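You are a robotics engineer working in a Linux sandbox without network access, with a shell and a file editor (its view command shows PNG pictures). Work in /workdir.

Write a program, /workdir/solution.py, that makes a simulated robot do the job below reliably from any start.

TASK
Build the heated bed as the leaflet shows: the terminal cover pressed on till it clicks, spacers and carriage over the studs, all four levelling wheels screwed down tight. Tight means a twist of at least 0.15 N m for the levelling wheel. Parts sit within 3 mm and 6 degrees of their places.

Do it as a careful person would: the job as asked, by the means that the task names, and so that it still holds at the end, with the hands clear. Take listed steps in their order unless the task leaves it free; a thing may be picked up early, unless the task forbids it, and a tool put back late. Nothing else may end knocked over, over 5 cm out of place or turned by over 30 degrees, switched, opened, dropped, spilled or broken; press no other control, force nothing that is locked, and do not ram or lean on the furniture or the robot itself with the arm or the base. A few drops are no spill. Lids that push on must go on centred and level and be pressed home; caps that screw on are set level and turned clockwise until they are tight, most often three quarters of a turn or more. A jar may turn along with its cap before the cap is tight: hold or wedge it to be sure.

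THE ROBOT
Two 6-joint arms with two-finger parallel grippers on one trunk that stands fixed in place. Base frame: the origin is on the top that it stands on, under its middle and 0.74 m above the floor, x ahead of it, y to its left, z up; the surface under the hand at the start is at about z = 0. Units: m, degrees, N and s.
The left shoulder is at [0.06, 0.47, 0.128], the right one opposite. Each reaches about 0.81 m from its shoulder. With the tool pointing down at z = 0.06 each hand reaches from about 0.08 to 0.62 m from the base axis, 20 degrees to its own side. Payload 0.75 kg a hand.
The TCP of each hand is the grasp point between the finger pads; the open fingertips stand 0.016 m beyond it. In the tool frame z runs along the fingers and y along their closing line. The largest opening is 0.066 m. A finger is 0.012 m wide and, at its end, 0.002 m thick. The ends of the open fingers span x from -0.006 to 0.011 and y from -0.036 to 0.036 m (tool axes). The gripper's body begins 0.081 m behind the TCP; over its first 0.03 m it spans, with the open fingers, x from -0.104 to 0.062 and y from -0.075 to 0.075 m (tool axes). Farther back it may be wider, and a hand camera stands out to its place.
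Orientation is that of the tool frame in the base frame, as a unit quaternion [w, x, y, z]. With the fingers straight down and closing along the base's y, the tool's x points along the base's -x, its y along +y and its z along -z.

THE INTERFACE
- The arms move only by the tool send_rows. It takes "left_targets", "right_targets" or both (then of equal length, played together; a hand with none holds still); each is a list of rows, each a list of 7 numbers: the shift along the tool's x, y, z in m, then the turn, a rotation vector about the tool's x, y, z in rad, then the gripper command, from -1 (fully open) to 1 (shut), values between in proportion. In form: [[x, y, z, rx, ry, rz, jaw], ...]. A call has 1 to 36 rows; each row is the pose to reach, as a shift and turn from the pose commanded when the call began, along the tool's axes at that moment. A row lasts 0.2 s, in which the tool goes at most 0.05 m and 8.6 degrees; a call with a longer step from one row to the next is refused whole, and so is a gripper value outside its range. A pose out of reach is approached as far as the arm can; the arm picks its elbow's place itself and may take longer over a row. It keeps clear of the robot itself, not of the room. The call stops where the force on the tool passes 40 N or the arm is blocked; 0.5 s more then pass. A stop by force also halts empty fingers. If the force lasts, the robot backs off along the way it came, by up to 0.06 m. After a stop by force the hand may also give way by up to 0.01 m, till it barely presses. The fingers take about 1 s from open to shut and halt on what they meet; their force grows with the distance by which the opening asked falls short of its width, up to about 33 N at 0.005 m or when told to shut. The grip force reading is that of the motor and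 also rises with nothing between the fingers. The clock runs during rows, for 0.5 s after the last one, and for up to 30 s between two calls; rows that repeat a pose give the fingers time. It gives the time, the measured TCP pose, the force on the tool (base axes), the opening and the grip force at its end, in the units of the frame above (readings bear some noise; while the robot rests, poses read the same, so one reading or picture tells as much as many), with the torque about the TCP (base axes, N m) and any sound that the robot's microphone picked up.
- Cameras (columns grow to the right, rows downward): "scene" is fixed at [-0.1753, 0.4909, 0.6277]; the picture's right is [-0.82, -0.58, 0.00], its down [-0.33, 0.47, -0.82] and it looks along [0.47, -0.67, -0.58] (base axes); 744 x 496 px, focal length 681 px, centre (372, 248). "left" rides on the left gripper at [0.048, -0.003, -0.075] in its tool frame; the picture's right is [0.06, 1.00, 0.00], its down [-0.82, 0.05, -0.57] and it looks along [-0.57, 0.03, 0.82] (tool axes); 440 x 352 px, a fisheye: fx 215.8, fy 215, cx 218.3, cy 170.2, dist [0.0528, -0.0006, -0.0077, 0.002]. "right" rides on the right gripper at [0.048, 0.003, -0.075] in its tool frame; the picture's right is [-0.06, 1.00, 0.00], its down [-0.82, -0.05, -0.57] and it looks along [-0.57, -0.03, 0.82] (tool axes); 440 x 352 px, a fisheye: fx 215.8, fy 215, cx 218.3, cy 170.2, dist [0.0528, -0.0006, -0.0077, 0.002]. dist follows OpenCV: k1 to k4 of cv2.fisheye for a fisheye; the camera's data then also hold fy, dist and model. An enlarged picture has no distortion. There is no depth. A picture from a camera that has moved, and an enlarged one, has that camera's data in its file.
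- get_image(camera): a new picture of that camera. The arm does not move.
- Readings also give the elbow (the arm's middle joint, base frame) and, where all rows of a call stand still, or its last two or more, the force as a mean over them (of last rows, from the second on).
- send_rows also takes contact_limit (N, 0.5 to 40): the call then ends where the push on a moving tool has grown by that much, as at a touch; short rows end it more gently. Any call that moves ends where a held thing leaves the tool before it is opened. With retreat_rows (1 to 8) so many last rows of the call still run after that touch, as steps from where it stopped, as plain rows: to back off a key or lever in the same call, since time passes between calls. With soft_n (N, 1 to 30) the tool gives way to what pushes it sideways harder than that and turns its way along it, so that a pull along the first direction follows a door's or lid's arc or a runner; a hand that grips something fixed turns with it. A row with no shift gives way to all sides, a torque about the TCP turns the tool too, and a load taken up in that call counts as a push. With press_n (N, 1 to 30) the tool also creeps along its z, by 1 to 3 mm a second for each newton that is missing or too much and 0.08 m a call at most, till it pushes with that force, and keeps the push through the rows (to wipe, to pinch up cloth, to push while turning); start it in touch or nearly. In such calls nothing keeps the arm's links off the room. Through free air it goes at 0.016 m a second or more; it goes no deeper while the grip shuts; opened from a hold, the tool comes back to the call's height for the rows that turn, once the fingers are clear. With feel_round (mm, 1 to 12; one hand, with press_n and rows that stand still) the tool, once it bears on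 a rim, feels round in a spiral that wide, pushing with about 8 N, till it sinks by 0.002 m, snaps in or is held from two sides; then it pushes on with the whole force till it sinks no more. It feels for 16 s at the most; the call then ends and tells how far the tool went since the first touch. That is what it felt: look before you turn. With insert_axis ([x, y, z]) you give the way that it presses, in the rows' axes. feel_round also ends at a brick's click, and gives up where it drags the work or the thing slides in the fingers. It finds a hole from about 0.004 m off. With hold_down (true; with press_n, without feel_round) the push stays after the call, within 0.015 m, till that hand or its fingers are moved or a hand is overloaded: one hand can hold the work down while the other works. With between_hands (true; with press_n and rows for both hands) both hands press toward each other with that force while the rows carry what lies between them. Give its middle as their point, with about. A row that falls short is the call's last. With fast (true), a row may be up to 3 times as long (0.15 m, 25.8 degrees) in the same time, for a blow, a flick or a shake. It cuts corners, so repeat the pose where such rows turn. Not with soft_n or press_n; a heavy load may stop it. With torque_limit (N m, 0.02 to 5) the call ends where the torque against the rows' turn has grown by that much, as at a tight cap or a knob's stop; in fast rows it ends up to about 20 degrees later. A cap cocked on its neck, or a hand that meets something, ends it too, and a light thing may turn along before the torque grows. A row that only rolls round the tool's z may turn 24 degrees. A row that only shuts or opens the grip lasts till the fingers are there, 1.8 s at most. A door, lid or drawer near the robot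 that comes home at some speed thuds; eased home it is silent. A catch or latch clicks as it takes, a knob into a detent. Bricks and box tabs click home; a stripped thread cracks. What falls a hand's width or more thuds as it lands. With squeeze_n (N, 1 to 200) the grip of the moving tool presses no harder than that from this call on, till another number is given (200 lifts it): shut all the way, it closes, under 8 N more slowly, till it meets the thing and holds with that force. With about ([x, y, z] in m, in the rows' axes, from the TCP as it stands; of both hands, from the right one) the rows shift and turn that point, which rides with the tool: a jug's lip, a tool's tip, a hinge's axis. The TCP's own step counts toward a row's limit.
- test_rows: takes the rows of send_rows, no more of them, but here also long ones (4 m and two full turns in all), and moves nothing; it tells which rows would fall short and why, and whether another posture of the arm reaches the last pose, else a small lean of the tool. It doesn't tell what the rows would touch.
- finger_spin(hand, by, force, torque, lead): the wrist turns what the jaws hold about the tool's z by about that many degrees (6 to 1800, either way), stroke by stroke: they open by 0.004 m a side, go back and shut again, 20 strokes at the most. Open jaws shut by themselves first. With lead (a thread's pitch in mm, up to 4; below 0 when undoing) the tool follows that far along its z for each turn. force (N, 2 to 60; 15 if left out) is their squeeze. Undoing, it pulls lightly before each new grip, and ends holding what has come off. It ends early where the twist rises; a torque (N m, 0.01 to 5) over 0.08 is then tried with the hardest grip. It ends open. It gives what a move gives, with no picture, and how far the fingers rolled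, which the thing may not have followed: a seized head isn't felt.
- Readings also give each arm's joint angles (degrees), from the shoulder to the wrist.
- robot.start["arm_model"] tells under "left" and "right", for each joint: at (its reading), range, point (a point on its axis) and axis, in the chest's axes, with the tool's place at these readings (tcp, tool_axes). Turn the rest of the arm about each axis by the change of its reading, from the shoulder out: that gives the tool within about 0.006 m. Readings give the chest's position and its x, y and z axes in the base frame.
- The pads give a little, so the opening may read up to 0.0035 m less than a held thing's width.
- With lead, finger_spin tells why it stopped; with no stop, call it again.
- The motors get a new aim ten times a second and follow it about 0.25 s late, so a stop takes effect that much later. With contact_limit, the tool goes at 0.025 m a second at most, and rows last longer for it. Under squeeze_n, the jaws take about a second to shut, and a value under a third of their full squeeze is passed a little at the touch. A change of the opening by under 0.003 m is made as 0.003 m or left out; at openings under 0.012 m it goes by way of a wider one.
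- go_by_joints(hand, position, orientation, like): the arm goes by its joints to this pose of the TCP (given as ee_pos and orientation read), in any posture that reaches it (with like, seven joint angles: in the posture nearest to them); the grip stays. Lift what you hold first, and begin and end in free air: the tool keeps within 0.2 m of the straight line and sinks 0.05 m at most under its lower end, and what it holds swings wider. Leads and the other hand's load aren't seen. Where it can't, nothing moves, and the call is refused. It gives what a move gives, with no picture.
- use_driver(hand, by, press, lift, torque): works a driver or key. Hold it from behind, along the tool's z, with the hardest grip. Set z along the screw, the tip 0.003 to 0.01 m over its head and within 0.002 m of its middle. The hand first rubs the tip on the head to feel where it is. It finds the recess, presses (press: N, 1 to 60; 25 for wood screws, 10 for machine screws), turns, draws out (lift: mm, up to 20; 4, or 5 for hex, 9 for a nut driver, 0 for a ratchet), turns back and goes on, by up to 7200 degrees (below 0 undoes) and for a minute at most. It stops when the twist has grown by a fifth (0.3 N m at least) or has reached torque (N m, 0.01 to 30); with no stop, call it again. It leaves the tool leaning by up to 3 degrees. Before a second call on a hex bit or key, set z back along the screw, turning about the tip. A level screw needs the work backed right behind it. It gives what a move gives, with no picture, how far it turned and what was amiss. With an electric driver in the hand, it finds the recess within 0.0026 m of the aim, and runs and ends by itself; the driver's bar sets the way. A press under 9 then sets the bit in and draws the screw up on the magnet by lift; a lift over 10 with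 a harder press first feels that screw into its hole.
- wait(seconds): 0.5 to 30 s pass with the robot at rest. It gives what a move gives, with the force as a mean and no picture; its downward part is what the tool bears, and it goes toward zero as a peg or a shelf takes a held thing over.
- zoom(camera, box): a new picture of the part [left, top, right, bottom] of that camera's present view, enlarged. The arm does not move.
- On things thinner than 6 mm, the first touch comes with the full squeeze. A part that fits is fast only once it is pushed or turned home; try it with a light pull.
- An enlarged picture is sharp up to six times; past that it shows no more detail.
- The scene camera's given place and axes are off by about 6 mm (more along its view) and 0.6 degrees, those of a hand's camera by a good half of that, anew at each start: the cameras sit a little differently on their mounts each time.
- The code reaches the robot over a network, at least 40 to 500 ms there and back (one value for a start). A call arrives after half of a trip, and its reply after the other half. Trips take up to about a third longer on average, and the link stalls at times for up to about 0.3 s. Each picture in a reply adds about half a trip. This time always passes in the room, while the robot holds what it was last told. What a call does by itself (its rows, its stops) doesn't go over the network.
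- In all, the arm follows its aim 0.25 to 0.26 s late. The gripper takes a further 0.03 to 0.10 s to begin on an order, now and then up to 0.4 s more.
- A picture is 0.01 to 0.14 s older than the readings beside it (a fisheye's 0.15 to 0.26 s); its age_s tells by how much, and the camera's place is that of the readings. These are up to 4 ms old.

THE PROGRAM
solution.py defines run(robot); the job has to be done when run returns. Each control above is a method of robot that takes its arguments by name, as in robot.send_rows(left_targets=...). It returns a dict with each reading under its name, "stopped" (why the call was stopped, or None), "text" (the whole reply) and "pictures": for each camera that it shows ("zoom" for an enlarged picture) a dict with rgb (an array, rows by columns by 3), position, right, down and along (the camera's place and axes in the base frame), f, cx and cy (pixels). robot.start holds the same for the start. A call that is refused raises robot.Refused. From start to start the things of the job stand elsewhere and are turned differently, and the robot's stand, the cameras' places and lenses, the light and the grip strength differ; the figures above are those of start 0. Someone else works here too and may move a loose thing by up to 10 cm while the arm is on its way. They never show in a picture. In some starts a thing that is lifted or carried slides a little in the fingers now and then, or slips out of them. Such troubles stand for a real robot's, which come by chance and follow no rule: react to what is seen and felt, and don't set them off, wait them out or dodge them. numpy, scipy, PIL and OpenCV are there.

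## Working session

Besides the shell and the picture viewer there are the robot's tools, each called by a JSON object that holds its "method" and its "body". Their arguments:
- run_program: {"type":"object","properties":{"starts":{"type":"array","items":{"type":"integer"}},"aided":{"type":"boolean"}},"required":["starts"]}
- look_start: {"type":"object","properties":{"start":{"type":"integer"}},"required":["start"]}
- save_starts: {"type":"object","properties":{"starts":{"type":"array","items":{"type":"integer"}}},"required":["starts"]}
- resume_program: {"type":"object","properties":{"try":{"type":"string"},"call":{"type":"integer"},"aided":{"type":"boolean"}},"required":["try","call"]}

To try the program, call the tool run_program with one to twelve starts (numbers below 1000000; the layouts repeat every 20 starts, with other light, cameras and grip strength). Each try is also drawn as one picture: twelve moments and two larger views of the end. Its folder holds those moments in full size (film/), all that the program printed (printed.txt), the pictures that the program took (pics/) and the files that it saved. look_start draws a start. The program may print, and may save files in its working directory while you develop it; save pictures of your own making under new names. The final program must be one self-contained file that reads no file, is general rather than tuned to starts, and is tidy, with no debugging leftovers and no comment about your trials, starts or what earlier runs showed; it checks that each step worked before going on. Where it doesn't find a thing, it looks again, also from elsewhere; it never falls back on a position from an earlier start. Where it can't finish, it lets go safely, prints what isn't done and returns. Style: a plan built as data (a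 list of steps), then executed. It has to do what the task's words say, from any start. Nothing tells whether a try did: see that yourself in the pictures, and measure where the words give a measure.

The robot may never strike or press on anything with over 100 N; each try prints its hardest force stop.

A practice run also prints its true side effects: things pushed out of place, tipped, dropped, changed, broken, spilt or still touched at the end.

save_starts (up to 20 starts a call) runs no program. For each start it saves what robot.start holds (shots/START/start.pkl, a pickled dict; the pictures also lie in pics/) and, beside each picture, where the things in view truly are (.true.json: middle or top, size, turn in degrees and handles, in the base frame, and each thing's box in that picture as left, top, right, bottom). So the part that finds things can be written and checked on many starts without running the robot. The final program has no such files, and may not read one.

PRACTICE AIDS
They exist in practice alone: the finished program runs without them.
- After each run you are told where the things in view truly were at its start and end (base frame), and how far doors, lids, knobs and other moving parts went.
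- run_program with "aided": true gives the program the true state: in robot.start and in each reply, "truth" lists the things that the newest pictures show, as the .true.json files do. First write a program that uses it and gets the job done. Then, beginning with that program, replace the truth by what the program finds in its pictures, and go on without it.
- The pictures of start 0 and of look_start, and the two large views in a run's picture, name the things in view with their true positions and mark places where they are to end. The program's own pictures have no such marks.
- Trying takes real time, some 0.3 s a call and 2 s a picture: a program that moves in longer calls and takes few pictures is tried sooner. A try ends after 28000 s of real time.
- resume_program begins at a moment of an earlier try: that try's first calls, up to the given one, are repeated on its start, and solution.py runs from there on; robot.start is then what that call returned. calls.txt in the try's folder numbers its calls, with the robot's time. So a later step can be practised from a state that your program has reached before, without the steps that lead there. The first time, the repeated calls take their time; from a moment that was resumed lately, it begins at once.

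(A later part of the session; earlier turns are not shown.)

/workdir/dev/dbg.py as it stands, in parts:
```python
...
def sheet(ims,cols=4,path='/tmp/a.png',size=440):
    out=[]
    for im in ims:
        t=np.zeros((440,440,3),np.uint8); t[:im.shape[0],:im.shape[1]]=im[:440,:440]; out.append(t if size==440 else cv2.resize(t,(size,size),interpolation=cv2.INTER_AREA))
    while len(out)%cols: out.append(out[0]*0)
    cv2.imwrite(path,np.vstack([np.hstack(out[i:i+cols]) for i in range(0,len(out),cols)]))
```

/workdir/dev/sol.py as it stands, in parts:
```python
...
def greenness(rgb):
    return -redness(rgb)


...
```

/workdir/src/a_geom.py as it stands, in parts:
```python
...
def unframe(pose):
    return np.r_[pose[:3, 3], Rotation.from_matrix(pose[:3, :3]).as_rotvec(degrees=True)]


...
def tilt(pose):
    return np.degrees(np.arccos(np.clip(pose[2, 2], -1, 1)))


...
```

```bash
cd /workdir; cat src/g_job.py; cat solution.py; cat dev/wrap.py dev/dbg.py
```

```text
# ------------------------------------------------------------------------------- the job

@dataclass
class Hold:
    """A part in a hand."""
    arm: Arm
    kind: Kind
    pose: np.ndarray   # in the tool's frame
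    width: float


class Job:
    def __init__(self, robot):
        self.arms = [Arm(robot, "right"), Arm(robot, "left")]
        self.bed = None
        self.loose, self.fitted = [], []
        self.hold = None

    def use(self, arm):
        """Clear the way for an arm."""
        for other in self.arms:
            if other is not arm:
                other.park()
        return arm

    def terrain(self, without=None):
        return Terrain(self.bed, [p for p in self.fitted + self.loose if p is not without])

    # ---- looking

    def overviews(self, arm):
        for x, y, yaw in ((370, 135, 0), (210, 135, 0)):
            self.use(arm).travel(frame(x, y * arm.sign, 250, rz=yaw * arm.sign) @ DOWN)
            yield arm.look()

    def find_bed(self):
        for arm in self.arms:
            for view in self.overviews(arm):
                guesses = [guess @ frame(rz=turn) for guess in search_flat(view, MAT, MAT_HEIGHT)[:2]
                           for turn in (0, 90)]
                pose, score = best_fit(view, MAT, guesses, (5, 5, 10, 3, 3, 4), 7, darkness, False)
                if score > 0.85 and len(view.outline(MAT, pose, 1)[0]) > 0.9 * self.rim_length(view, pose):
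                    ends = [pose, pose @ frame(rz=180)]
                    brightness = [sample(view.rgb, view.project(apply(end, box(2, 8, 9, 9) + (46, 0, 0)))[None]).mean()
                                  for end in ends]
                    self.bed = level(ends[np.argmax(brightness)])
                    return
        raise Setback("the bed is nowhere to be seen")

    @staticmethod
    def rim_length(view, pose):
        return cv2.arcLength(cv2.convexHull(np.float32(view.project(apply(pose, MAT[0])))), True)

    def see_bed(self, arm, guess, slack, search):
        view = arm.look(apply(guess, box(66, 73, 0, 0)))
        for part in self.fitted:
            view.hide(part.kind.shape, part.pose, 2)
        if self.hold:
            view.hide(self.hold.kind.shape, arm.pose() @ self.hold.pose, 2)
        pose, score = max((fit(view, MAT, guess, slack, width, darkness, False)
                           for width in (search, search / 2)), key=lambda f: f[1])
        if score < 0.7:
            raise Setback("the bed's rim is not where it was expected")
        return pose

    def calibrate(self, arm):
        """Find how far the arm's readings are off, from how it sees the bed from several sides."""
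        seen = []
        for yaw in (0, 70, -70, 35, -35, 100, -100):
            pose = arm.viewpoint(self.bed[:3, 3], 215, yaw, 12)
            if pose is None or len(seen) == 3:
                continue
            self.use(arm).travel(pose)
            view = arm.look(apply(self.bed, box(95, 100, 0, 0)))
            guesses = [self.bed] + [level(guess, self.bed) for guess in search_flat(view, MAT, MAT_HEIGHT)[:2]]
            pose, score = best_fit(view, MAT, guesses, (8, 8, 10, 3, 3, 4), 7, darkness, False)
            if score > 0.82:
                seen.append((arm.read_pose(), inv(arm.pose()) @ pose))
                self.adjust(arm, seen)
        if len(seen) < 2:
            raise Setback(f"the {arm.side} camera does not show the bed")

    def adjust(self, arm, seen):
        """Choose the arm's errors, and with the first arm the bed's place, to fit what was seen."""
        start, freedom = self.bed, 30.0 if arm is self.arms[0] else 0.01

        def misfit(values):
            arm.error = values[:9] * ERROR_SPREAD
            self.bed = nudged(start, freedom * np.r_[values[9:11], 0, 0, 0, values[11]])
            misses = [difference(arm.to_true(read) @ bed, self.bed) / (0.5, 0.5, 0.5, 0.2, 0.2, 0.2)
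                      for read, bed in seen]
            return np.r_[np.ravel(misses), values]

        misfit(least_squares(misfit, np.zeros(12), x_scale=1.0, diff_step=1e-4).x)

    def scan(self, view):
        """Bring the list of the small loose parts up to date with a picture."""
        for part in self.fitted:
            view.hide(part.kind.shape, part.pose, 3)
        terrain = Terrain(self.bed, [])
        board = view.project(apply(self.bed, np.mgrid[-110:110:8, -260:260:8, -3:-2].reshape(3, -1).T))
        colours = sample(view.rgb, board[view.shows(board)][None])[0]
        wood = np.median(redness(colours[colours[:, 0] > np.percentile(colours[:, 0], 50)]))

        def near(point):
            return norm((point - view.camera[:3, 3])[:2]) < 1.5 * view.camera[2, 3]

        self.loose = [part for part in self.loose if part.kind is CARRIAGE or not (
            near(part.pose[:3, 3]) and view.shows(view.project(part.surroundings(3)[::5])).all())]
        for kind, pixel, area in coloured_blobs(view, wood):
            point = view.on_plane(pixel, MAT_HEIGHT)
            if point is None:
                continue
            point = view.on_plane(pixel, min(terrain.height(point), MAT_HEIGHT) + kind.half[2])
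            x, y, _ = apply(inv(self.bed), point)
            part = Part(kind, frame(*point))
            if (near(point) and point[0] > 70 and x < 150 and abs(y) < 350
                    and 0.4 < area / view.scale(point) ** 2 / (np.pi * kind.half[0] * kind.half[1]) < 5
                    and not any(other.kind is kind and distance(other.pose, part.pose) < 1.8 * kind.half[1]
                                for other in self.loose)):
                self.loose.append(part)

    def find_carriage(self, view):
        pose, score = best_fit(view, CARRIAGE_SHAPE, search_flat(view, CARRIAGE_SHAPE, 20),
                               (5, 5, 5, 1, 1, 4), 6, greyness)
        if score > 0.75:
            self.loose = [p for p in self.loose if p.kind is not CARRIAGE] + [Part(CARRIAGE, pose)]

    def survey(self, arm):
        for view in self.overviews(arm):
            if not any(part.kind is CARRIAGE for part in self.loose + self.fitted):
                self.find_carriage(view)
            self.scan(view)

    def choose(self, step):
        """The loose part for a step that lies nearest to its seat."""
        seat = self.bed @ frame(*step.seat)
        for arm in (None, *self.arms):
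            if arm:
                self.survey(arm)
            parts = [part for part in self.loose if part.kind is step.kind]
            if parts:
                return min(parts, key=lambda part: distance(part.pose, seat))
        raise Setback(f"no loose {step.kind.name} is to be seen")

    def inspect(self, part):
        """Look at a part from close by; give it with its exact pose."""
        kind = part.kind
        arm = min(self.arms, key=lambda a: norm(a.shoulder - part.pose[:3, 3]) + 0.2 * abs(a.aim[1, 3]))
        pose = arm.viewpoint(part.pose[:3, 3], 210 if kind is CARRIAGE else 165)
        if pose is None:
            self.loose.remove(part)
            raise Setback(f"a {kind.name} lies out of reach")
        self.use(arm).travel(pose)
        self.scan(arm.look())
        part = min((p for p in self.loose if p.kind is kind), default=None,
                   key=lambda p: distance(p.pose, part.pose) ) if any(
            p.kind is kind and distance(p.pose, part.pose) < 30 for p in self.loose) else None
        if part is None:
            raise Setback(f"the {kind.name} has been moved")
        view = arm.look(part.surroundings(14))
        if kind is CARRIAGE:
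            guesses = [part.pose] + search_flat(view, kind.shape, 20)[:2]
        else:
            guesses = [frame(*part.pose[:3, 3], rz=yaw) for yaw in np.linspace(0, kind.period, 7)[:6 if kind.period else 1]]
            guesses += [frame(*part.pose[:3, 3], rz=yaw) @ turn for turn in kind.tipped for yaw in range(0, 180, 30)]
        fits = [fit(view, kind.shape, guess, (5, 5, 6, 0.5, 0.5, 20), 5, kind.cue) for guess in guesses]
        pose, score = max(fits, key=lambda f: f[1])
        if score < 0.9:
            leaning = best_fit(view, kind.shape, [f[0] for f in fits], (5, 5, 6, 25, 25, 25), 4, kind.cue)
            if leaning[1] > score + 0.12:
                pose, score = leaning
        if score < 0.6:
            self.loose.remove(part)
            raise Setback(f"what looked like a {kind.name} is none")
        part.pose = pose
        return part

    # ---- handling

    def plan_grip(self, part, step):
        """The best way to take a part, and whether it can go straight to its seat from there."""
        terrain = self.terrain(without=part)
        grips = possible_grips(self.arms, part, terrain)
        best = (DIRECT_LIMIT, None)
        for grip, held in grips:
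            if grip.cost < best[0] - 1:
                cost = grip.cost + best_seating(grip.arm, step, held, grip.width(part.kind), terrain)[0]
                best = min(best, (cost, grip), key=lambda option: option[0])
        if best[1]:
            return best[1], True
        best = (np.inf, None)
        for grip, held in sorted(grips, key=lambda g: g[0].cost + max(0, 145 - tilt(g[1])) / 2)[:8]:
            cost = grip.cost + best_setting(grip.arm, self.finisher(step), part.kind, held,
                                            grip.width(part.kind), terrain)[0]
            best = min(best, (cost, grip), key=lambda option: option[0])
        if best[1] is None:
            raise Setback(f"there is no room to take the {part.kind.name}")
        return best[1], False

    def finisher(self, step):
        return min(self.arms, key=lambda arm: norm(arm.shoulder - apply(self.bed, step.seat)))

    def pick_up(self, part, grip):
        arm, kind, width = self.use(grip.arm), part.kind, grip.width(part.kind)
        terrain = self.terrain(without=part)
        tool, _ = grip.tool(part, terrain)
        clear = part.corners()[:, 2].max() - apply(tool, hand_points(width))[:, 2].min() + 4
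        arm.jaw = float(1 - 2 * (width + FINGER_ROOM) / OPEN_GAP)
        arm.travel(raised(tool, clear + 35))
        arm.settle(raised(tool, clear + 10))
        pose, score = fit(arm.look(part.surroundings(8)), kind.shape, part.pose,
                          (4, 4, 2, 0.5, 0.5, 3), 4, kind.cue)
        if score < 0.55:
            raise Setback(f"the {kind.name} has been moved")
        part.pose = pose
        tool, _ = grip.tool(part, terrain)
        arm.settle(raised(tool, clear), 0.7 if kind is WHEEL else 1.2)
        if arm.lower(tool[2, 3]) > 3.5:
            raise Setback("the fingers have landed on something")
        held = right_way_up(kind, inv(arm.pose()) @ part.pose)
        held[1, 3] = 0
        arm.set_gap(0, squeeze_n=kind.squeeze)
        self.loose.remove(part)
        self.hold = Hold(arm, kind, held, width)
        arm.rise(arm.aim[2, 3] + 35)
        self.see_held()

    def see_held(self):
        """Measure how the part sits in the fingers."""
        hold = self.hold
        if not -5 < hold.arm.gap() - hold.width < 3:
            raise Setback(f"the fingers don't hold the {hold.kind.name}")
        view = hold.arm.look(Part(hold.kind, hold.pose).surroundings(5), np.eye(4))
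        spin = 10 if hold.kind is WHEEL else 2
        pose, score = fit(view, hold.kind.shape, hold.pose, (2, 1, 2, 1, 2, spin), 2.5, hold.kind.cue)
        if score < 0.8:
            guesses = [nudged(hold.pose, (0, 0, dz, 0, turn, dyaw)) for dz, turn, dyaw in
                       product((0, 4), (0, -12, 12), (0, 15) if hold.kind is WHEEL else (0,))]
            other = best_fit(view, hold.kind.shape, guesses, (4, 1, 4, 2, 12, spin), 5, hold.kind.cue)
            if other[1] > score + 0.05:
                pose, score = other
        if score < 0.5:
            raise Setback(f"the {hold.kind.name} can't be made out in the fingers")
        hold.pose = pose

    def let_go(self):
        hold, self.hold = self.hold, None
        hold.arm.set_gap(hold.width + FINGER_ROOM)
        hold.arm.rise(hold.arm.aim[2, 3] + 45)

    def set_down(self, step):
        hold = self.hold
        arm, kind = hold.arm, hold.kind
        _, tool = best_setting(arm, self.finisher(step), kind, hold.pose, hold.width, self.terrain())
        if tool is None:
            raise Setback(f"there is no room to put the {kind.name} down")
        arm.travel(raised(tool, 40))
        arm.settle(raised(tool, 14))
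        arm.lower(tool[2, 3] - 1)
        self.loose.append(Part(kind, tool @ hold.pose))
        self.let_go()

    def fetch(self, step):
        """Get a part into a hand such that it can go on its seat, by way of the table if need be."""
        for _ in range(5):
            part = self.inspect(self.choose(step))
            grip, direct = self.plan_grip(part, step)
            self.pick_up(part, grip)
            if direct:
                return
            self.set_down(step)
        raise Setback(f"the {step.kind.name} won't stand up")

    def line_up(self, step):
        """Bring the held part exactly over its seat; give the tool's pose with the part seated."""
        hold, arm = self.hold, self.hold.arm
        _, seat = best_seating(arm, step, hold.pose, hold.width, self.terrain())
        if seat is None:
            raise Setback(f"the {hold.kind.name} sits badly in the fingers")
        tool = self.bed @ seat @ inv(hold.pose)
        arm.travel(raised(tool, step.depth + 35))
        arm.settle(raised(tool, step.depth + 15))
        bed = self.bed
        for attempt in range(5):
            self.see_held()
            if attempt < 2:
                bed = self.see_bed(arm, bed, (3, 3, 1.5, 0.4, 0.4, 1), 4)
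            tool = bed @ seat @ inv(hold.pose)
            miss = difference(raised(bed @ seat, step.depth + 3.5), arm.pose() @ hold.pose)
            if attempt and norm(miss[:2]) < 0.7 and abs(miss[2]) < 2.5 and (hold.kind.is_round or abs(miss[5]) < 0.6):
                break
            arm.settle(raised(tool, step.depth + 3.5), 0.55)
        return tool

    def slip_on(self, step):
        """Put the held part over its studs and let go of it."""
        arm, tool = self.hold.arm, self.line_up(step)
        for height in (step.depth - 6, -1):
            if arm.lower(tool[2, 3] + height) > 3:
                arm.wiggle()
                if arm.pose()[2, 3] > tool[2, 3] + height + 3:
                    raise Setback(f"the {step.kind.name} is caught on a stud")
        self.let_go()


DIRECT_LIMIT = 16.0


def level(pose, like=None):
    """The bed's pose made level and of the right height, facing the same way as another."""
    heading = np.degrees(np.arctan2(pose[1, 0], pose[0, 0]))
    if like is not None and pose[:3, 0] @ like[:3, 0] < 0:
        heading += 180
    return frame(*pose[:2, 3], MAT_HEIGHT, rz=heading)


@dataclass
class Step:
    kind: Kind
    seat: tuple     # where the part's middle ends, in the bed's frame
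    depth: float    # how far above that it first meets the bed
    method: object


PLAN = ([Step(COVER, (46, 0, 6.5), 9, None)]
        + [Step(SPACER, (x, y, 9), STUD_HEIGHT, Job.slip_on) for x, y in STUDS]
        + [Step(CARRIAGE, (0, 0, 28), STUD_HEIGHT - 18, Job.slip_on)]
        + [Step(WHEEL, (x, y, 26.5), STUD_HEIGHT - 21, None) for x, y in STUDS])
import sys; sys.path.insert(0,'/workdir/dev')
from wrap import *
def run(robot):
    R=Rec(robot); instrument(R); J=Job(R)
    try:
        for arm in J.arms:
            J.use(arm).find_mount()
            if J.bed is None: J.find_bed()
            J.calibrate(arm); J.survey(arm)
        step=PLAN[0]
        part=J.inspect(J.choose(step))
        if tilt(part.pose)>60:
            arm=min(J.arms,key=lambda a:abs(a.aim[1,3]))
            for yaw in (-120,-40,40,120):
                p=arm.viewpoint(part.pose[:3,3],150,yaw,45)
                if p is not None: arm.travel(p); arm.look(part.surroundings(10))
        else:
            J.fetch(step); tool=J.line_up(step); arm=J.hold.arm
            for h in (4,0,-4,-8,-12,-16,-20,-24):
                arm.send([raised(arm.aim,-4 if h<4 else tool[2,3]+4-arm.pose()[2,3])]*2); R.log('  press',h,difference(arm.pose(),tool))
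                if 'click' in arm.reading['text']: break
            J.see_held(); J.let_go(); J.fitted.append(Part(COVER,J.bed@frame(*step.seat)))
            arm.look(J.fitted[-1].surroundings(10))
        for step in PLAN[1:6]:
            J.fetch(step); step.method(J,step); J.fitted.append(Part(step.kind,J.bed@frame(*step.seat)))
    except Exception: R.flush(); R.log(traceback.format_exc())
    finally:
        R.flush(); J.robot=None
        for a in J.arms: a.robot=None
        pickle.dump((R.n,J),open('job.pkl','wb'))
"""dev wrapper: logs calls, pictures and fits"""
import sys,pickle,time,numpy as np,cv2
sys.path.insert(0,'/workdir/dev')
import sol, dbg
from sol import *
class Rec:
    def __init__(s,robot):
        s._r=robot; s.start=robot.start; s.Refused=robot.Refused; s.n=0; s.f=open('log.txt','w'); s.truth=None; s.flush=lambda:None
    def log(s,*a): print(*a,file=s.f,flush=True)
    def __getattr__(s,name):
        fn=getattr(s._r,name)
        def g(**kw):
            s.flush(); r=fn(**kw); s.n+=1
            if 'truth' in r: s.truth=r['truth']
            o=' '.join(k[0].upper()+str(len(v)) if k.endswith('targets') else f'{k}={v}' for k,v in kw.items())
            h='left' if 'left_targets' in kw or kw.get('hand')=='left' else 'right'
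            if h+'_ee_pos' in r and name not in('zoom','get_image'):
                extra=[l for l in r['text'].split('\n') if not l.startswith(('clock','left_','right_','chest','right joints','left joints'))]
                s.log(f"#{s.n} t={r['clock']:.0f}",name,o,(np.array(r[h+'_ee_pos'])*1e3).round(1),'F',np.array(r[h+'_wrist_force']),'Tz',r[h+'_torque'][2],'gap',round(r[h+'_finger_gap']*1e3,1),r[h+'_gripper_force'],*extra)
            else: s.log(f'#{s.n}',name,o)
            return r
        return g

import os,traceback,functools
NAMES={id(MAT):'mat',id(COVER_SHAPE):'cover',id(SPACER_SHAPE):'spacer',id(WHEEL_SHAPE):'wheel',id(CARRIAGE_SHAPE):'carriage'}
def instrument(R):
    os.makedirs('fits',exist_ok=True); real=sol.fit; cur={}
    def flush():
        if cur:
            v=cur['view']; b=max(cur['res'],key=lambda r:r[0][1]); (T,sc),shape,guess=b[0],b[1],b[2]
            R.log(f"   fit#{cur['n']}",NAMES.get(id(shape),'fingers'),f"n={len(cur['res'])} score={sc:.2f}",unframe(T)[:3].round(1),'d',difference(T,guess).round(1),'tilt',round(tilt(T),1))
            cv2.imwrite(f"fits/{cur['n']:04d}_{NAMES.get(id(shape),'f')}.png",dbg.draw(v,[(shape,guess,(255,0,0)),(shape,T,(0,255,0))],f"#{cur['n']} {sc:.2f}",1.3))
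            rgb=v.rgb; v.rgb=rgb.astype(np.uint8)
            pickle.dump((v,[(r[0],NAMES.get(id(r[1]),r[1]),r[2],[getattr(x,'__name__',x) for x in r[3]]) for r in cur['res']]),open(f"fits/{cur['n']:04d}.pkl",'wb')); v.rgb=rgb
            cur.clear()
    def fit(view,shape,guess,*a,**k):
        if cur and (cur['view'] is not view or len(cur['res'][0][1])!=len(shape)): flush()
        r=real(view,shape,guess,*a,**k)
        cur.setdefault('view',view); cur.setdefault('n',R.n); cur.setdefault('res',[]).append((r,shape,guess,a)); return r
    sol.fit=fit; R.flush=flush
    def trace(cls,name,show=None):
        f=getattr(cls,name)
        @functools.wraps(f)
        def g(self,*a,**k):
            if name not in('settle','lower','see_held','see_bed'): flush(); R.log('>',name,*[getattr(getattr(x,'kind',x),'name',getattr(x,'side','')) for x in a if not isinstance(x,np.ndarray)])
            n=R.n
            try: r=f(self,*a,**k)
            except Setback as e: flush(); R.log('!! Setback in',name,':',e); raise
            flush()
            if show: R.log('  =',name,*show(self,r,a,R.n-n))
            return r
        setattr(cls,name,g)
    for n in('inspect','pick_up','set_down','line_up','find_bed','see_bed','confirm','recover','let_go'):
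        if hasattr(Job,n): trace(Job,n)
    trace(Job,'see_held',lambda s,r,a,n:(s.hold.pose[:3,3].round(2),'axis',s.hold.pose[:3,2].round(3),'gap',round(s.hold.arm.gap(),1)))
    trace(Job,'calibrate',lambda s,r,a,n:(a[0].error,unframe(s.bed)))
    trace(Job,'survey',lambda s,r,a,n:[(p.kind.name.split()[-1][:2],*p.pose[:2,3].round().astype(int).tolist()) for p in s.loose])
    trace(Job,'plan_grip',lambda s,r,a,n:(r[0].arm.side,'lean',r[0].lean,'cost',round(r[0].cost,1),'direct',r[1],'closing',(a[0].pose[:3,:3]@r[0].closing).round(2)))
    trace(Arm,'settle',lambda s,r,a,n:(n,difference(s.pose(),a[0])))
    trace(Arm,'lower',lambda s,r,a,n:(round(r,1),))
import numpy as np, cv2, pickle, sys
sys.path.insert(0,'/workdir/dev')
import sol
from sol import *
np.set_printoptions(precision=2,suppress=True,linewidth=200)
def campose(p): return from_axes(np.array(p['position'])*1e3,[p['right'],p['down'],p['along']])
def toolpose(r,h):
    T=frame(*np.array(r[h+'_ee_pos'])*1e3); T[:3,:3]=Rotation.from_quat(r[h+'_orientation'],scalar_first=True).as_matrix(); return T
def draw(view,items,text='',gain=1.0):
    im=np.clip(view.rgb*gain,0,255).astype(np.uint8)[...,::-1].copy()
    e=cv2.Canny(view.hidden,50,100)>0; im[e]=(im[e]*.5+np.array([127,0,127])).astype(np.uint8)
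    for shape,pose,col in items:
        try:
            for u in view.outline(shape,pose)[1]:
                x,y=int(round(u[0])),int(round(u[1]))
                if 0<=x<im.shape[1] and 0<=y<im.shape[0]: im[y,x]=col
        except Exception: pass
    cv2.putText(im,text,(3,14),0,.45,(0,0,0),3); cv2.putText(im,text,(3,14),0,.45,(255,255,255),1)
    return im
def sheet(ims,cols=4,path='/tmp/a.png',size=440):
    out=[]
    for im in ims:
        t=np.zeros((440,440,3),np.uint8); t[:im.shape[0],:im.shape[1]]=im[:440,:440]; out.append(t if size==440 else cv2.resize(t,(size,size),interpolation=cv2.INTER_AREA))
    while len(out)%cols: out.append(out[0]*0)
    cv2.imwrite(path,np.vstack([np.hstack(out[i:i+cols]) for i in range(0,len(out),cols)]))
```

```bash
cd /workdir; ls runs; ls runs/010_start8/pics | tr '\n' ' '; echo; ls runs/010_start1/pics | tr '\n' ' '; grep -v '^#' runs/010_start8/log.txt | cut -c1-220 | tail -60
```

```text
002_start3
003_start19
004_start19
004_start2
005_start19
005_start2
006_start1
006_start4
006_start7
007_start1
007_start4
007_start7
008_start0
008_start13
008_start14
008_start8
009_start0
009_start8
010_start1
010_start8
000_left.json 000_left.png 000_right.json 000_right.png 000_scene.json 000_scene.png 004_zoom.json 004_zoom.png 006_right.json 006_right.png 009_zoom.json 009_zoom.png 011_zoom.json 011_zoom.png 014_zoom.json 014_zoom.png 016_right.json 016_right.png 019_right.json 019_right.png 024_zoom.json 024_zoom.png 027_zoom.json 027_zoom.png 029_zoom.json 029_zoom.png 033_zoom.json 033_zoom.png 037_left.json 037_left.png 039_left.json 039_left.png 043_right.json 043_right.png 044_zoom.json 044_zoom.png 048_zoom.json 048_zoom.png 051_zoom.json 051_zoom.png 053_zoom.json 053_zoom.png 056_zoom.json 056_zoom.png 063_left.json 063_left.png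 064_zoom.json 064_zoom.png 072_zoom.json 072_zoom.png 078_zoom.json 078_zoom.png 082_zoom.json 082_zoom.png 083_zoom.json 083_zoom.png 089_zoom.json 089_zoom.png 090_zoom.json 090_zoom.png 097_right.json 097_right.png 098_zoom.json 098_zoom.png 101_zoom.json 101_zoom.png 107_zoom.json 107_zoom.png 
000_left.json 000_left.png 000_right.json 000_right.png 000_scene.json 000_scene.png 004_zoom.json 004_zoom.png 006_right.json 006_right.png 009_zoom.json 009_zoom.png 011_zoom.json 011_zoom.png 014_zoom.json 014_zoom.png 016_right.json 016_right.png 019_right.json 019_right.png 024_zoom.json 024_zoom.png 028_zoom.json 028_zoom.png 031_zoom.json 031_zoom.png 034_zoom.json 034_zoom.png 038_left.json 038_left.png 040_left.json 040_left.png 043_left.json 043_left.png 044_zoom.json 044_zoom.png 048_zoom.json 048_zoom.png 051_zoom.json 051_zoom.png 053_zoom.json 053_zoom.png 056_zoom.json 056_zoom.png 060_left.json 060_left.png 061_zoom.json 061_zoom.png 065_zoom.json 065_zoom.png 071_zoom.json 071_zoom.png    fit#19 fingers n=3 score=0.99 [-4.1 -5.3  7. ] d [-4.1 -5.3  7.   0.2 -0.  -0.2] tilt 0.2
> calibrate left
   fit#21 mat n=3 score=0.94 [349.  -55.8   9.6] d [ 1.  -1.8 -3.4  0.5  0.8 -1.3] tilt 0.9
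   fit#23 mat n=3 score=0.97 [358.7 -64.   13.1] d [ 0.3  0.1  0.1  0.1 -0.2  0.1] tilt 0.2
   fit#26 mat n=3 score=0.99 [356.6 -63.2  12.4] d [-1.8  0.9 -0.6  0.1  0.6 -0.4] tilt 0.6
  = calibrate [-0.25 -0.25  0.61  0.51 -1.4  -0.13  7.44 -4.5   2.63] [358.41 -64.11  13.     0.     0.    -1.53]
> survey left
  = survey ('ca', 404, 114) ('wh', 399, -270) ('wh', 347, -206) ('wh', 452, -208) ('co', 200, -212) ('sp', 238, -34) ('sp', 250, 129) ('sp', 304, 90) ('sp', 299, 192) ('wh', 316, -290)
> inspect terminal cover
   fit#35 cover n=18 score=0.99 [ 208.2 -205.9    6.4] d [-1.  -0.5 -0.1  0.2  0.4  5.3] tilt 90.4
> inspect spacer
   fit#50 spacer n=7 score=1.00 [305.6  92.9  18.2] d [ 0.2 -0.5 -0.8 -0.6  0.1 -0.7] tilt 0.6
> plan_grip spacer spacer
  = plan_grip right lean -20 cost 2.3 direct True closing [-0.96  0.27 -0.  ]
> pick_up spacer 
  = settle 1 [-0.49  1.37  0.87  0.05 -0.64  0.16]
   fit#56 spacer n=1 score=0.88 [307.3  93.1  17. ] d [ 1.8  0.2 -1.3  0.4  0.1 -1.6] tilt 0.3
  = settle 1 [ 0.57  0.61 -0.83 -0.22  0.26 -0.05]
  = lower 0.4
   fit#61 spacer n=1 score=1.00 [ 1.3 -0.1 11.3] d [-3.1 -0.1 -2.1 -0.5 -3.1  0.5] tilt 163.3
  = see_held [ 1.29 -0.14 11.31] axis [-0.29 -0.01 -0.96] gap 14.8
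> line_up spacer
  = settle 1 [-1.21 -0.42  0.98  0.24  0.27  0.1 ]
   fit#64 spacer n=1 score=1.00 [ 1.5 -0.1 11. ] d [ 0.2  0.  -0.3 -0.  -1.8 -0.4] tilt 165.1
  = see_held [ 1.52 -0.11 10.97] axis [-0.26 -0.01 -0.97] gap 14.8
   fit#65 mat n=2 score=0.98 [357.4 -63.5  13.1] d [-1.   0.6  0.1  0.1  0.  -0.1] tilt 0.1
  = settle 4 [ 0.02  0.62  1.07  0.05 -0.17 -0.08]
   fit#70 spacer n=1 score=0.97 [ 1.6 -0.1 10.8] d [ 0.1  0.  -0.1 -0.1 -1.5 -0. ] tilt 166.6
  = see_held [ 1.62 -0.08 10.85] axis [-0.23 -0.01 -0.97] gap 14.8
   fit#71 mat n=2 score=0.95 [357.6 -63.6  13.3] d [ 0.1 -0.1  0.1  0.1 -0.   0. ] tilt 0.2
  = lower -0.4
  = lower 1.5
> let_go
> inspect spacer
   fit#78 spacer n=7 score=0.97 [244.3 -31.7  17.9] d [-0.1 -0.1 -1.1  0.6 -0.2 -0.5] tilt 0.6
> plan_grip spacer spacer
  = plan_grip right lean 0 cost 0.0 direct True closing [-0.25  0.97  0.01]
> pick_up spacer 
  = settle 1 [ 1.18 -0.04  0.24 -0.02 -0.29 -0.26]
   fit#81 spacer n=1 score=1.00 [244.1 -31.6  18.2] d [-0.2  0.   0.3 -0.6 -0.4  0.9] tilt 0.6
  = settle 1 [-0.41 -0.61  0.01 -0.18 -0.11  0.33]
  = lower -0.4
   fit#86 spacer n=1 score=1.00 [ 1.2 -0.1  9. ] d [-1.6 -0.1 -1.7 -0.1  0.   0.1] tilt 179.4
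  = see_held [ 1.19 -0.14  8.97] axis [ 0.01 -0.01 -1.  ] gap 14.8
> line_up spacer
!! Setback in line_up : the spacer sits badly in the fingers
Traceback (most recent call last):
  File "solution.py", line 25, in run
    J.fetch(step); step.method(J,step); J.fitted.append(Part(step.kind,J.bed@frame(*step.seat)))
                   ~~~~~~~~~~~^^^^^^^^
  File "/workdir/dev/sol.py", line 1008, in slip_on
    arm, tool = self.hold.arm, self.line_up(step)
                               ~~~~~~~~~~~~^^^^^^
  File "/workdir/dev/wrap.py", line 47, in g
    try: r=f(self,*a,**k)
           ~^^^^^^^^^^^^^
  File "/workdir/dev/sol.py", line 990, in line_up
    raise Setback(f"the {hold.kind.name} sits badly in the fingers")
sol.Setback: the spacer sits badly in the fingers
```

View /workdir/start0/pics/000_scene.png

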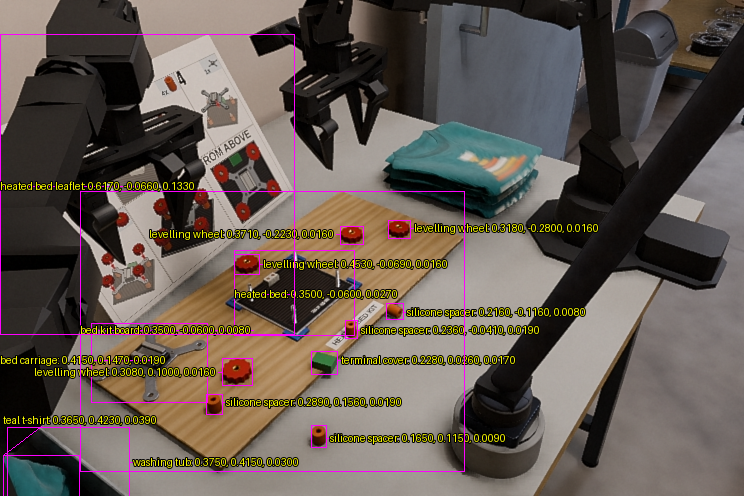

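```bash
cd /workdir; cat > /tmp/s.py <<'E'
import sys; sys.path.insert(0,'/workdir/dev')
import cv2,dbg,numpy as np
fs=sys.argv[1:]
ims=[np.clip(cv2.imread(f).astype(float)*1.3,0,255).astype(np.uint8) for f in fs]
dbg.sheet(ims,cols=min(4,len(ims)) if len(ims)!=6 else 3)
E
python /tmp/s.py runs/010_start8/pics/0{44,48,51,53,56}_zoom.png runs/010_start1/pics/0{44,48,51,53,56}_zoom.png runs/010_start1/fits/0034_cover.png
```

```text
(no output)
```

View /tmp/a.png

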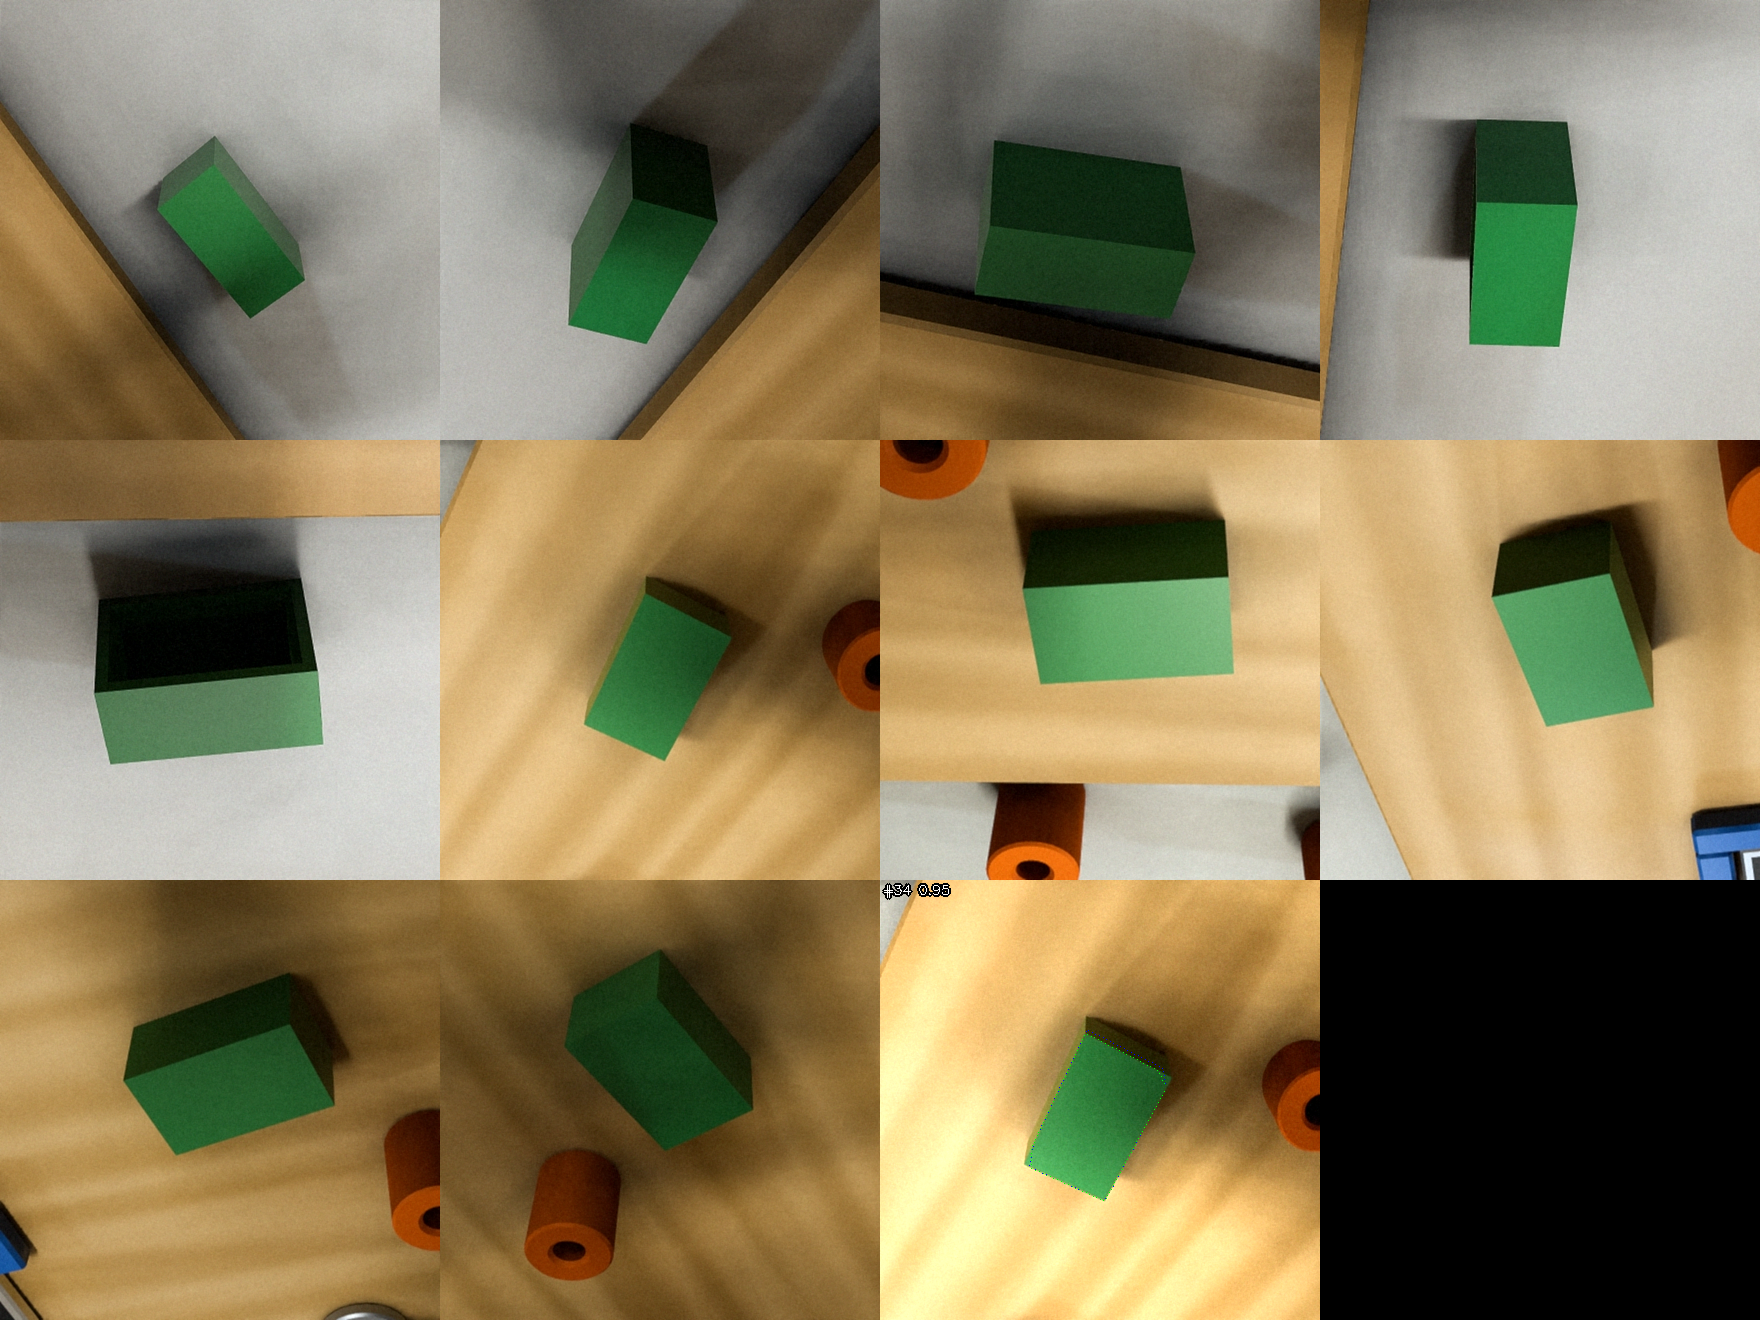

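```bash
cd /workdir; cat > /tmp/t.py <<'E'
import sys; sys.path.insert(0,'/workdir/dev')
from dbg import *
a=cv2.imread('runs/010_start8/pics/056_zoom.png').astype(float)
a=cv2.GaussianBlur(a,(0,0),1)[120:340,80:340]
a=np.clip((a/255)**0.5*255*2.2,0,255).astype(np.uint8)
a=cv2.resize(a,None,fx=3.3,fy=3.3,interpolation=cv2.INTER_CUBIC)
b=cv2.imread('runs/010_start1/pics/044_zoom.png').astype(np.float32)[...,::-1]
g=greenness(b); print(g[150,215],g[220,220],g[220,160],g[100,100], b[150,215],b[220,220],b[220,163],b[100,100], b[155,260],g[155,260])
g=np.uint8(np.clip(128+g*2,0,255)); g=cv2.resize(g[100:340,100:340],(a.shape[0],a.shape[0]))
cv2.imwrite('/tmp/a.png',np.hstack([a,np.dstack([g]*3)]))
E
python /tmp/t.py; grep -v '^#' runs/010_start1/log.txt | cut -c1-220 | sed -n 18,50p; python - <<'E'
import sys; sys.path.insert(0,'/workdir/dev')
from dbg import *
v,res=pickle.load(open('/workdir/runs/010_start1/fits/0034.pkl','rb'))
for r in res: print(round(r[0][1],2),unframe(r[0][0]),round(tilt(r[0][0]),1),'|',unframe(r[2]))
E
```

```text
-12.062803 81.40998 -15.822399 -22.314354 [34. 29.  3.] [25. 69. 31.] [112.  92.  58.] [155. 122.  76.] [24. 13.  3.] -39.08663
> survey left
  = survey ('ca', 396, 121) ('wh', 362, -164) ('wh', 445, -173) ('wh', 481, -247) ('co', 279, 67) ('sp', 206, 26) ('sp', 219, 84) ('sp', 223, 187) ('sp', 311, 92) ('wh', 336, -275)
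> inspect terminal cover
   fit#34 cover n=36 score=0.95 [282.6  62.   -0.5] d [ 0.7 -1.3 -3.1 -3.5  1.6 -0.6] tilt 3.7
> inspect spacer
   fit#47 spacer n=7 score=1.00 [311.5  93.6  17.5] d [-0.1 -0.3 -1.5 -0.5 -0.1 -3.2] tilt 0.5
> plan_grip spacer spacer
  = plan_grip left lean 10 cost 1.3 direct True closing [ 0.31  0.95 -0.01]
> pick_up spacer 
  = settle 1 [ 3.33 -0.55  2.48 -0.12 -0.39  0.23]
   fit#50 spacer n=1 score=1.00 [310.9  94.   18.2] d [-0.6  0.5  0.6  0.2 -0.3  0.4] tilt 0.6
  = settle 1 [-1.04  0.19  1.47 -0.1  -0.11 -0.26]
  = lower -1.9
   fit#55 spacer n=1 score=0.99 [1.6 0.1 9.8] d [-0.7  0.1  0.8  0.4  0.8  0.7] tilt 170.2
  = see_held [1.56 0.11 9.76] axis [ 0.17  0.01 -0.98] gap 14.6
> line_up spacer
!! Setback in line_up : the spacer sits badly in the fingers
Traceback (most recent call last):
  File "solution.py", line 25, in run
    J.fetch(step); step.method(J,step); J.fitted.append(Part(step.kind,J.bed@frame(*step.seat)))
                   ~~~~~~~~~~~^^^^^^^^
  File "/workdir/dev/sol.py", line 1008, in slip_on
    arm, tool = self.hold.arm, self.line_up(step)
                               ~~~~~~~~~~~~^^^^^^
  File "/workdir/dev/wrap.py", line 47, in g
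    try: r=f(self,*a,**k)
           ~^^^^^^^^^^^^^
  File "/workdir/dev/sol.py", line 990, in line_up
    raise Setback(f"the {hold.kind.name} sits badly in the fingers")
sol.Setback: the spacer sits badly in the fingers

0.75 [281.96  63.31   2.64   0.02  -0.19   5.86] 0.2 | [279.2   68.17  16.5    0.     0.     0.  ]
0.75 [281.96  63.31   2.64   0.02  -0.19   5.87] 0.2 | [279.2   68.17  16.5    0.     0.    30.  ]
0.22 [280.71  67.12  12.45   0.02   0.03  57.58] 0.0 | [279.2   68.17  16.5    0.     0.    60.  ]
0.5 [284.82  71.07  16.3   -0.02  -0.03  95.84] 0.0 | [279.2   68.17  16.5    0.     0.    90.  ]
0.22 [278.95  68.67  19.    -0.08  -0.03 125.44] 0.1 | [279.2   68.17  16.5    0.     0.   120.  ]
0.75 [ 281.96   63.3     2.63    0.28    0.03 -174.14] 0.2 | [279.2   68.17  16.5    0.     0.   150.  ]
0.39 [278.86  69.89  17.13   0.04  90.04  -0.04] 90.0 | [279.2   68.17  16.5    0.    90.     0.  ]
0.34 [278.24  70.93  18.39 -10.11  89.64  10.14] 90.1 | [279.2   68.17  16.5  -23.51  87.75  23.51]
0.24 [278.17  68.2   14.74 -42.43  82.5   42.49] 89.9 | [279.2   68.17  16.5  -46.72  80.93  46.72]
0.45 [284.51  73.71  19.31 -73.71  66.51  73.64] 90.1 | [279.2   68.17  16.5  -69.28  69.28  69.28]
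0.13 [280.54  67.49  15.52 -95.5   47.48  95.45] 90.0 | [279.2   68.17  16.5  -90.73  52.38  90.73]
0.39 [ 279.46   68.72   14.85 -125.65    3.48  125.69] 90.0 | [ 279.2    68.17   16.5  -110.4    29.58  110.4 ]
0.51 [280.26  71.88  18.62  89.86   4.62   4.49] 90.0 | [279.2   68.17  16.5   90.     0.     0.  ]
0.26 [280.02  68.61  17.19  87.14  26.7   27.07] 90.0 | [279.2   68.17  16.5   87.75  23.51  23.51]
0.85 [277.21  70.47  24.74  66.47  73.4   73.79] 89.9 | [279.2   68.17  16.5   80.93  46.72  46.72]
0.85 [277.22  70.47  24.73  66.48  73.4   73.79] 89.9 | [279.2   68.17  16.5   69.28  69.28  69.28]
0.85 [277.22  70.47  24.73  66.47  73.41  73.8 ] 89.9 | [279.2   68.17  16.5   52.38  90.73  90.73]
0.33 [280.68  68.09  15.12  35.2  106.21 106.21] 90.0 | [279.2   68.17  16.5   29.58 110.4  110.4 ]
0.95 [282.62  61.98  -0.47  -3.36   1.56   5.31] 3.7 | [281.96  63.31   2.64   0.02  -0.19   5.86]
0.95 [282.61  61.98  -0.47  -3.37   1.56   5.31] 3.7 | [281.96  63.31   2.64   0.02  -0.19   5.87]
0.23 [280.87  67.11  12.02  -7.1  -10.56  61.78] 12.1 | [280.71  67.12  12.45   0.02   0.03  57.58]
0.51 [284.31  70.87  15.56  -5.58  -3.88  96.16] 6.0 | [284.82  71.07  16.3   -0.02  -0.03  95.84]
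0.22 [279.05  68.69  19.51  -2.12  -1.01 126.25] 1.9 | [278.95  68.67  19.    -0.08  -0.03 125.44]
0.95 [ 282.61   61.99   -0.46   -2.37   -5.14 -174.6 ] 3.7 | [ 281.96   63.3     2.63    0.28    0.03 -174.14]
0.9 [279.02  69.29  16.73 -10.61  98.78  -5.94] 99.3 | [278.86  69.89  17.13   0.04  90.04  -0.04]
0.9 [278.98  69.36  16.91 -10.69  98.66  -6.04] 99.2 | [278.24  70.93  18.39 -10.11  89.64  10.14]
0.22 [278.58  66.98  11.57 -36.48  84.8   44.22] 89.3 | [278.17  68.2   14.74 -42.43  82.5   42.49]
0.5 [283.79  73.35  18.9  -76.05  60.54  70.5 ] 89.1 | [284.51  73.71  19.31 -73.71  66.51  73.64]
0.27 [280.63  67.57  15.34 -85.97  41.85 100.84] 80.2 | [280.54  67.49  15.52 -95.5   47.48  95.45]
0.89 [ 279.05   69.24   16.59  110.57   -7.72 -129.82] 80.7 | [ 279.46   68.72   14.85 -125.65    3.48  125.69]
0.57 [278.86  71.94  18.85  89.39   0.37   9.63] 89.3 | [280.26  71.88  18.62  89.86   4.62   4.49]
0.73 [279.61  67.88  17.07 109.1    2.82  11.27] 108.9 | [280.02  68.61  17.19  87.14  26.7   27.07]
0.87 [277.09  70.67  25.35  66.15  73.37  73.68] 89.7 | [277.21  70.47  24.74  66.47  73.4   73.79]
0.87 [277.09  70.67  25.37  66.14  73.37  73.67] 89.7 | [277.22  70.47  24.73  66.48  73.4   73.79]
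0.86 [277.09  70.67  25.36  66.15  73.37  73.67] 89.7 | [277.22  70.47  24.73  66.47  73.41  73.8 ]
0.41 [281.37  68.85  15.95  36.13  93.93 111.41] 80.7 | [280.68  68.09  15.12  35.2  106.21 106.21]
```

View /tmp/a.png

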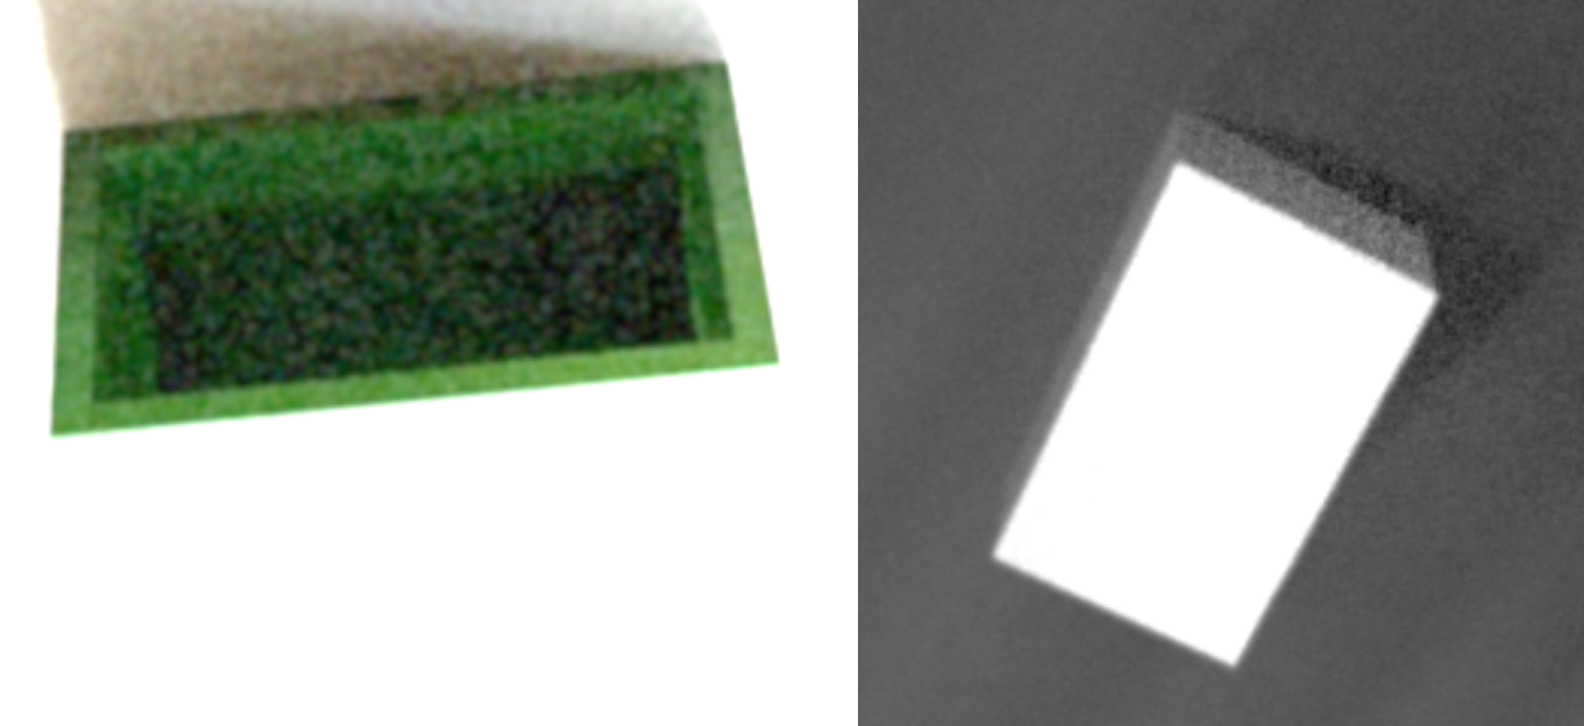

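```bash
cd /workdir; ls runs/010_start8/fits runs/010_start1/fits | tr '\n' ' '; cat > /tmp/s0.py <<'E'
import sys; sys.path.insert(0,'/workdir/dev')
import cv2,dbg,numpy as np
fs=sys.argv[1:]
dbg.sheet([cv2.imread(f) for f in fs],cols=min(4,len(fs)) if len(fs)!=6 else 3)
E
cp /tmp/s0.py dev/sheet.py; python dev/sheet.py runs/010_start8/fits/00{56,61,64,65,70,71,86}*.png runs/010_start1/fits/0055*.png; python - <<'E'
import pickle,sys; sys.path.insert(0,'/workdir/dev')
from dbg import *
n,J=pickle.load(open('/workdir/runs/010_start8/job.pkl','rb'))
print(J.arms[0].links,J.arms[0].shoulder,J.arms[1].shoulder); print(pickle.load(open('/workdir/shots/8/start.pkl','rb'))['arm_model']['right']['range'])
E
```

```text
runs/010_start1/fits: 0003.pkl 0003_f.png 0005.pkl 0005_mat.png 0007.pkl 0007_mat.png 0009.pkl 0009_mat.png 0011.pkl 0011_mat.png 0013.pkl 0013_carriage.png 0019.pkl 0019_f.png 0022.pkl 0022_mat.png 0024.pkl 0024_mat.png 0026.pkl 0026_mat.png 0034.pkl 0034_cover.png 0047.pkl 0047_spacer.png 0050.pkl 0050_spacer.png 0055.pkl 0055_spacer.png  runs/010_start8/fits: 0003.pkl 0003_f.png 0005.pkl 0005_mat.png 0007.pkl 0007_mat.png 0009.pkl 0009_mat.png 0011.pkl 0011_mat.png 0013.pkl 0013_carriage.png 0019.pkl 0019_f.png 0021.pkl 0021_mat.png 0023.pkl 0023_mat.png 0026.pkl 0026_mat.png 0035.pkl 0035_cover.png 0050.pkl 0050_spacer.png 0056.pkl 0056_spacer.png 0061.pkl 0061_spacer.png 0064.pkl 0064_spacer.png 0065.pkl 0065_mat.png 0070.pkl 0070_spacer.png 0071.pkl 0071_mat.png 0078.pkl 0078_spacer.png 0081.pkl 0081_spacer.png 0086.pkl 0086_spacer.png [305.89 299.93 199.75] [  59.81 -470.12  128.  ] [ 60.19 469.88 128.  ]
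[[-175.0, 175.0], [-104.0, 70.0], [0.0, 0.0], [2.0, 178.0], [-175.0, 175.0], [-105.0, 126.0], [-175.0, 175.0]]
```

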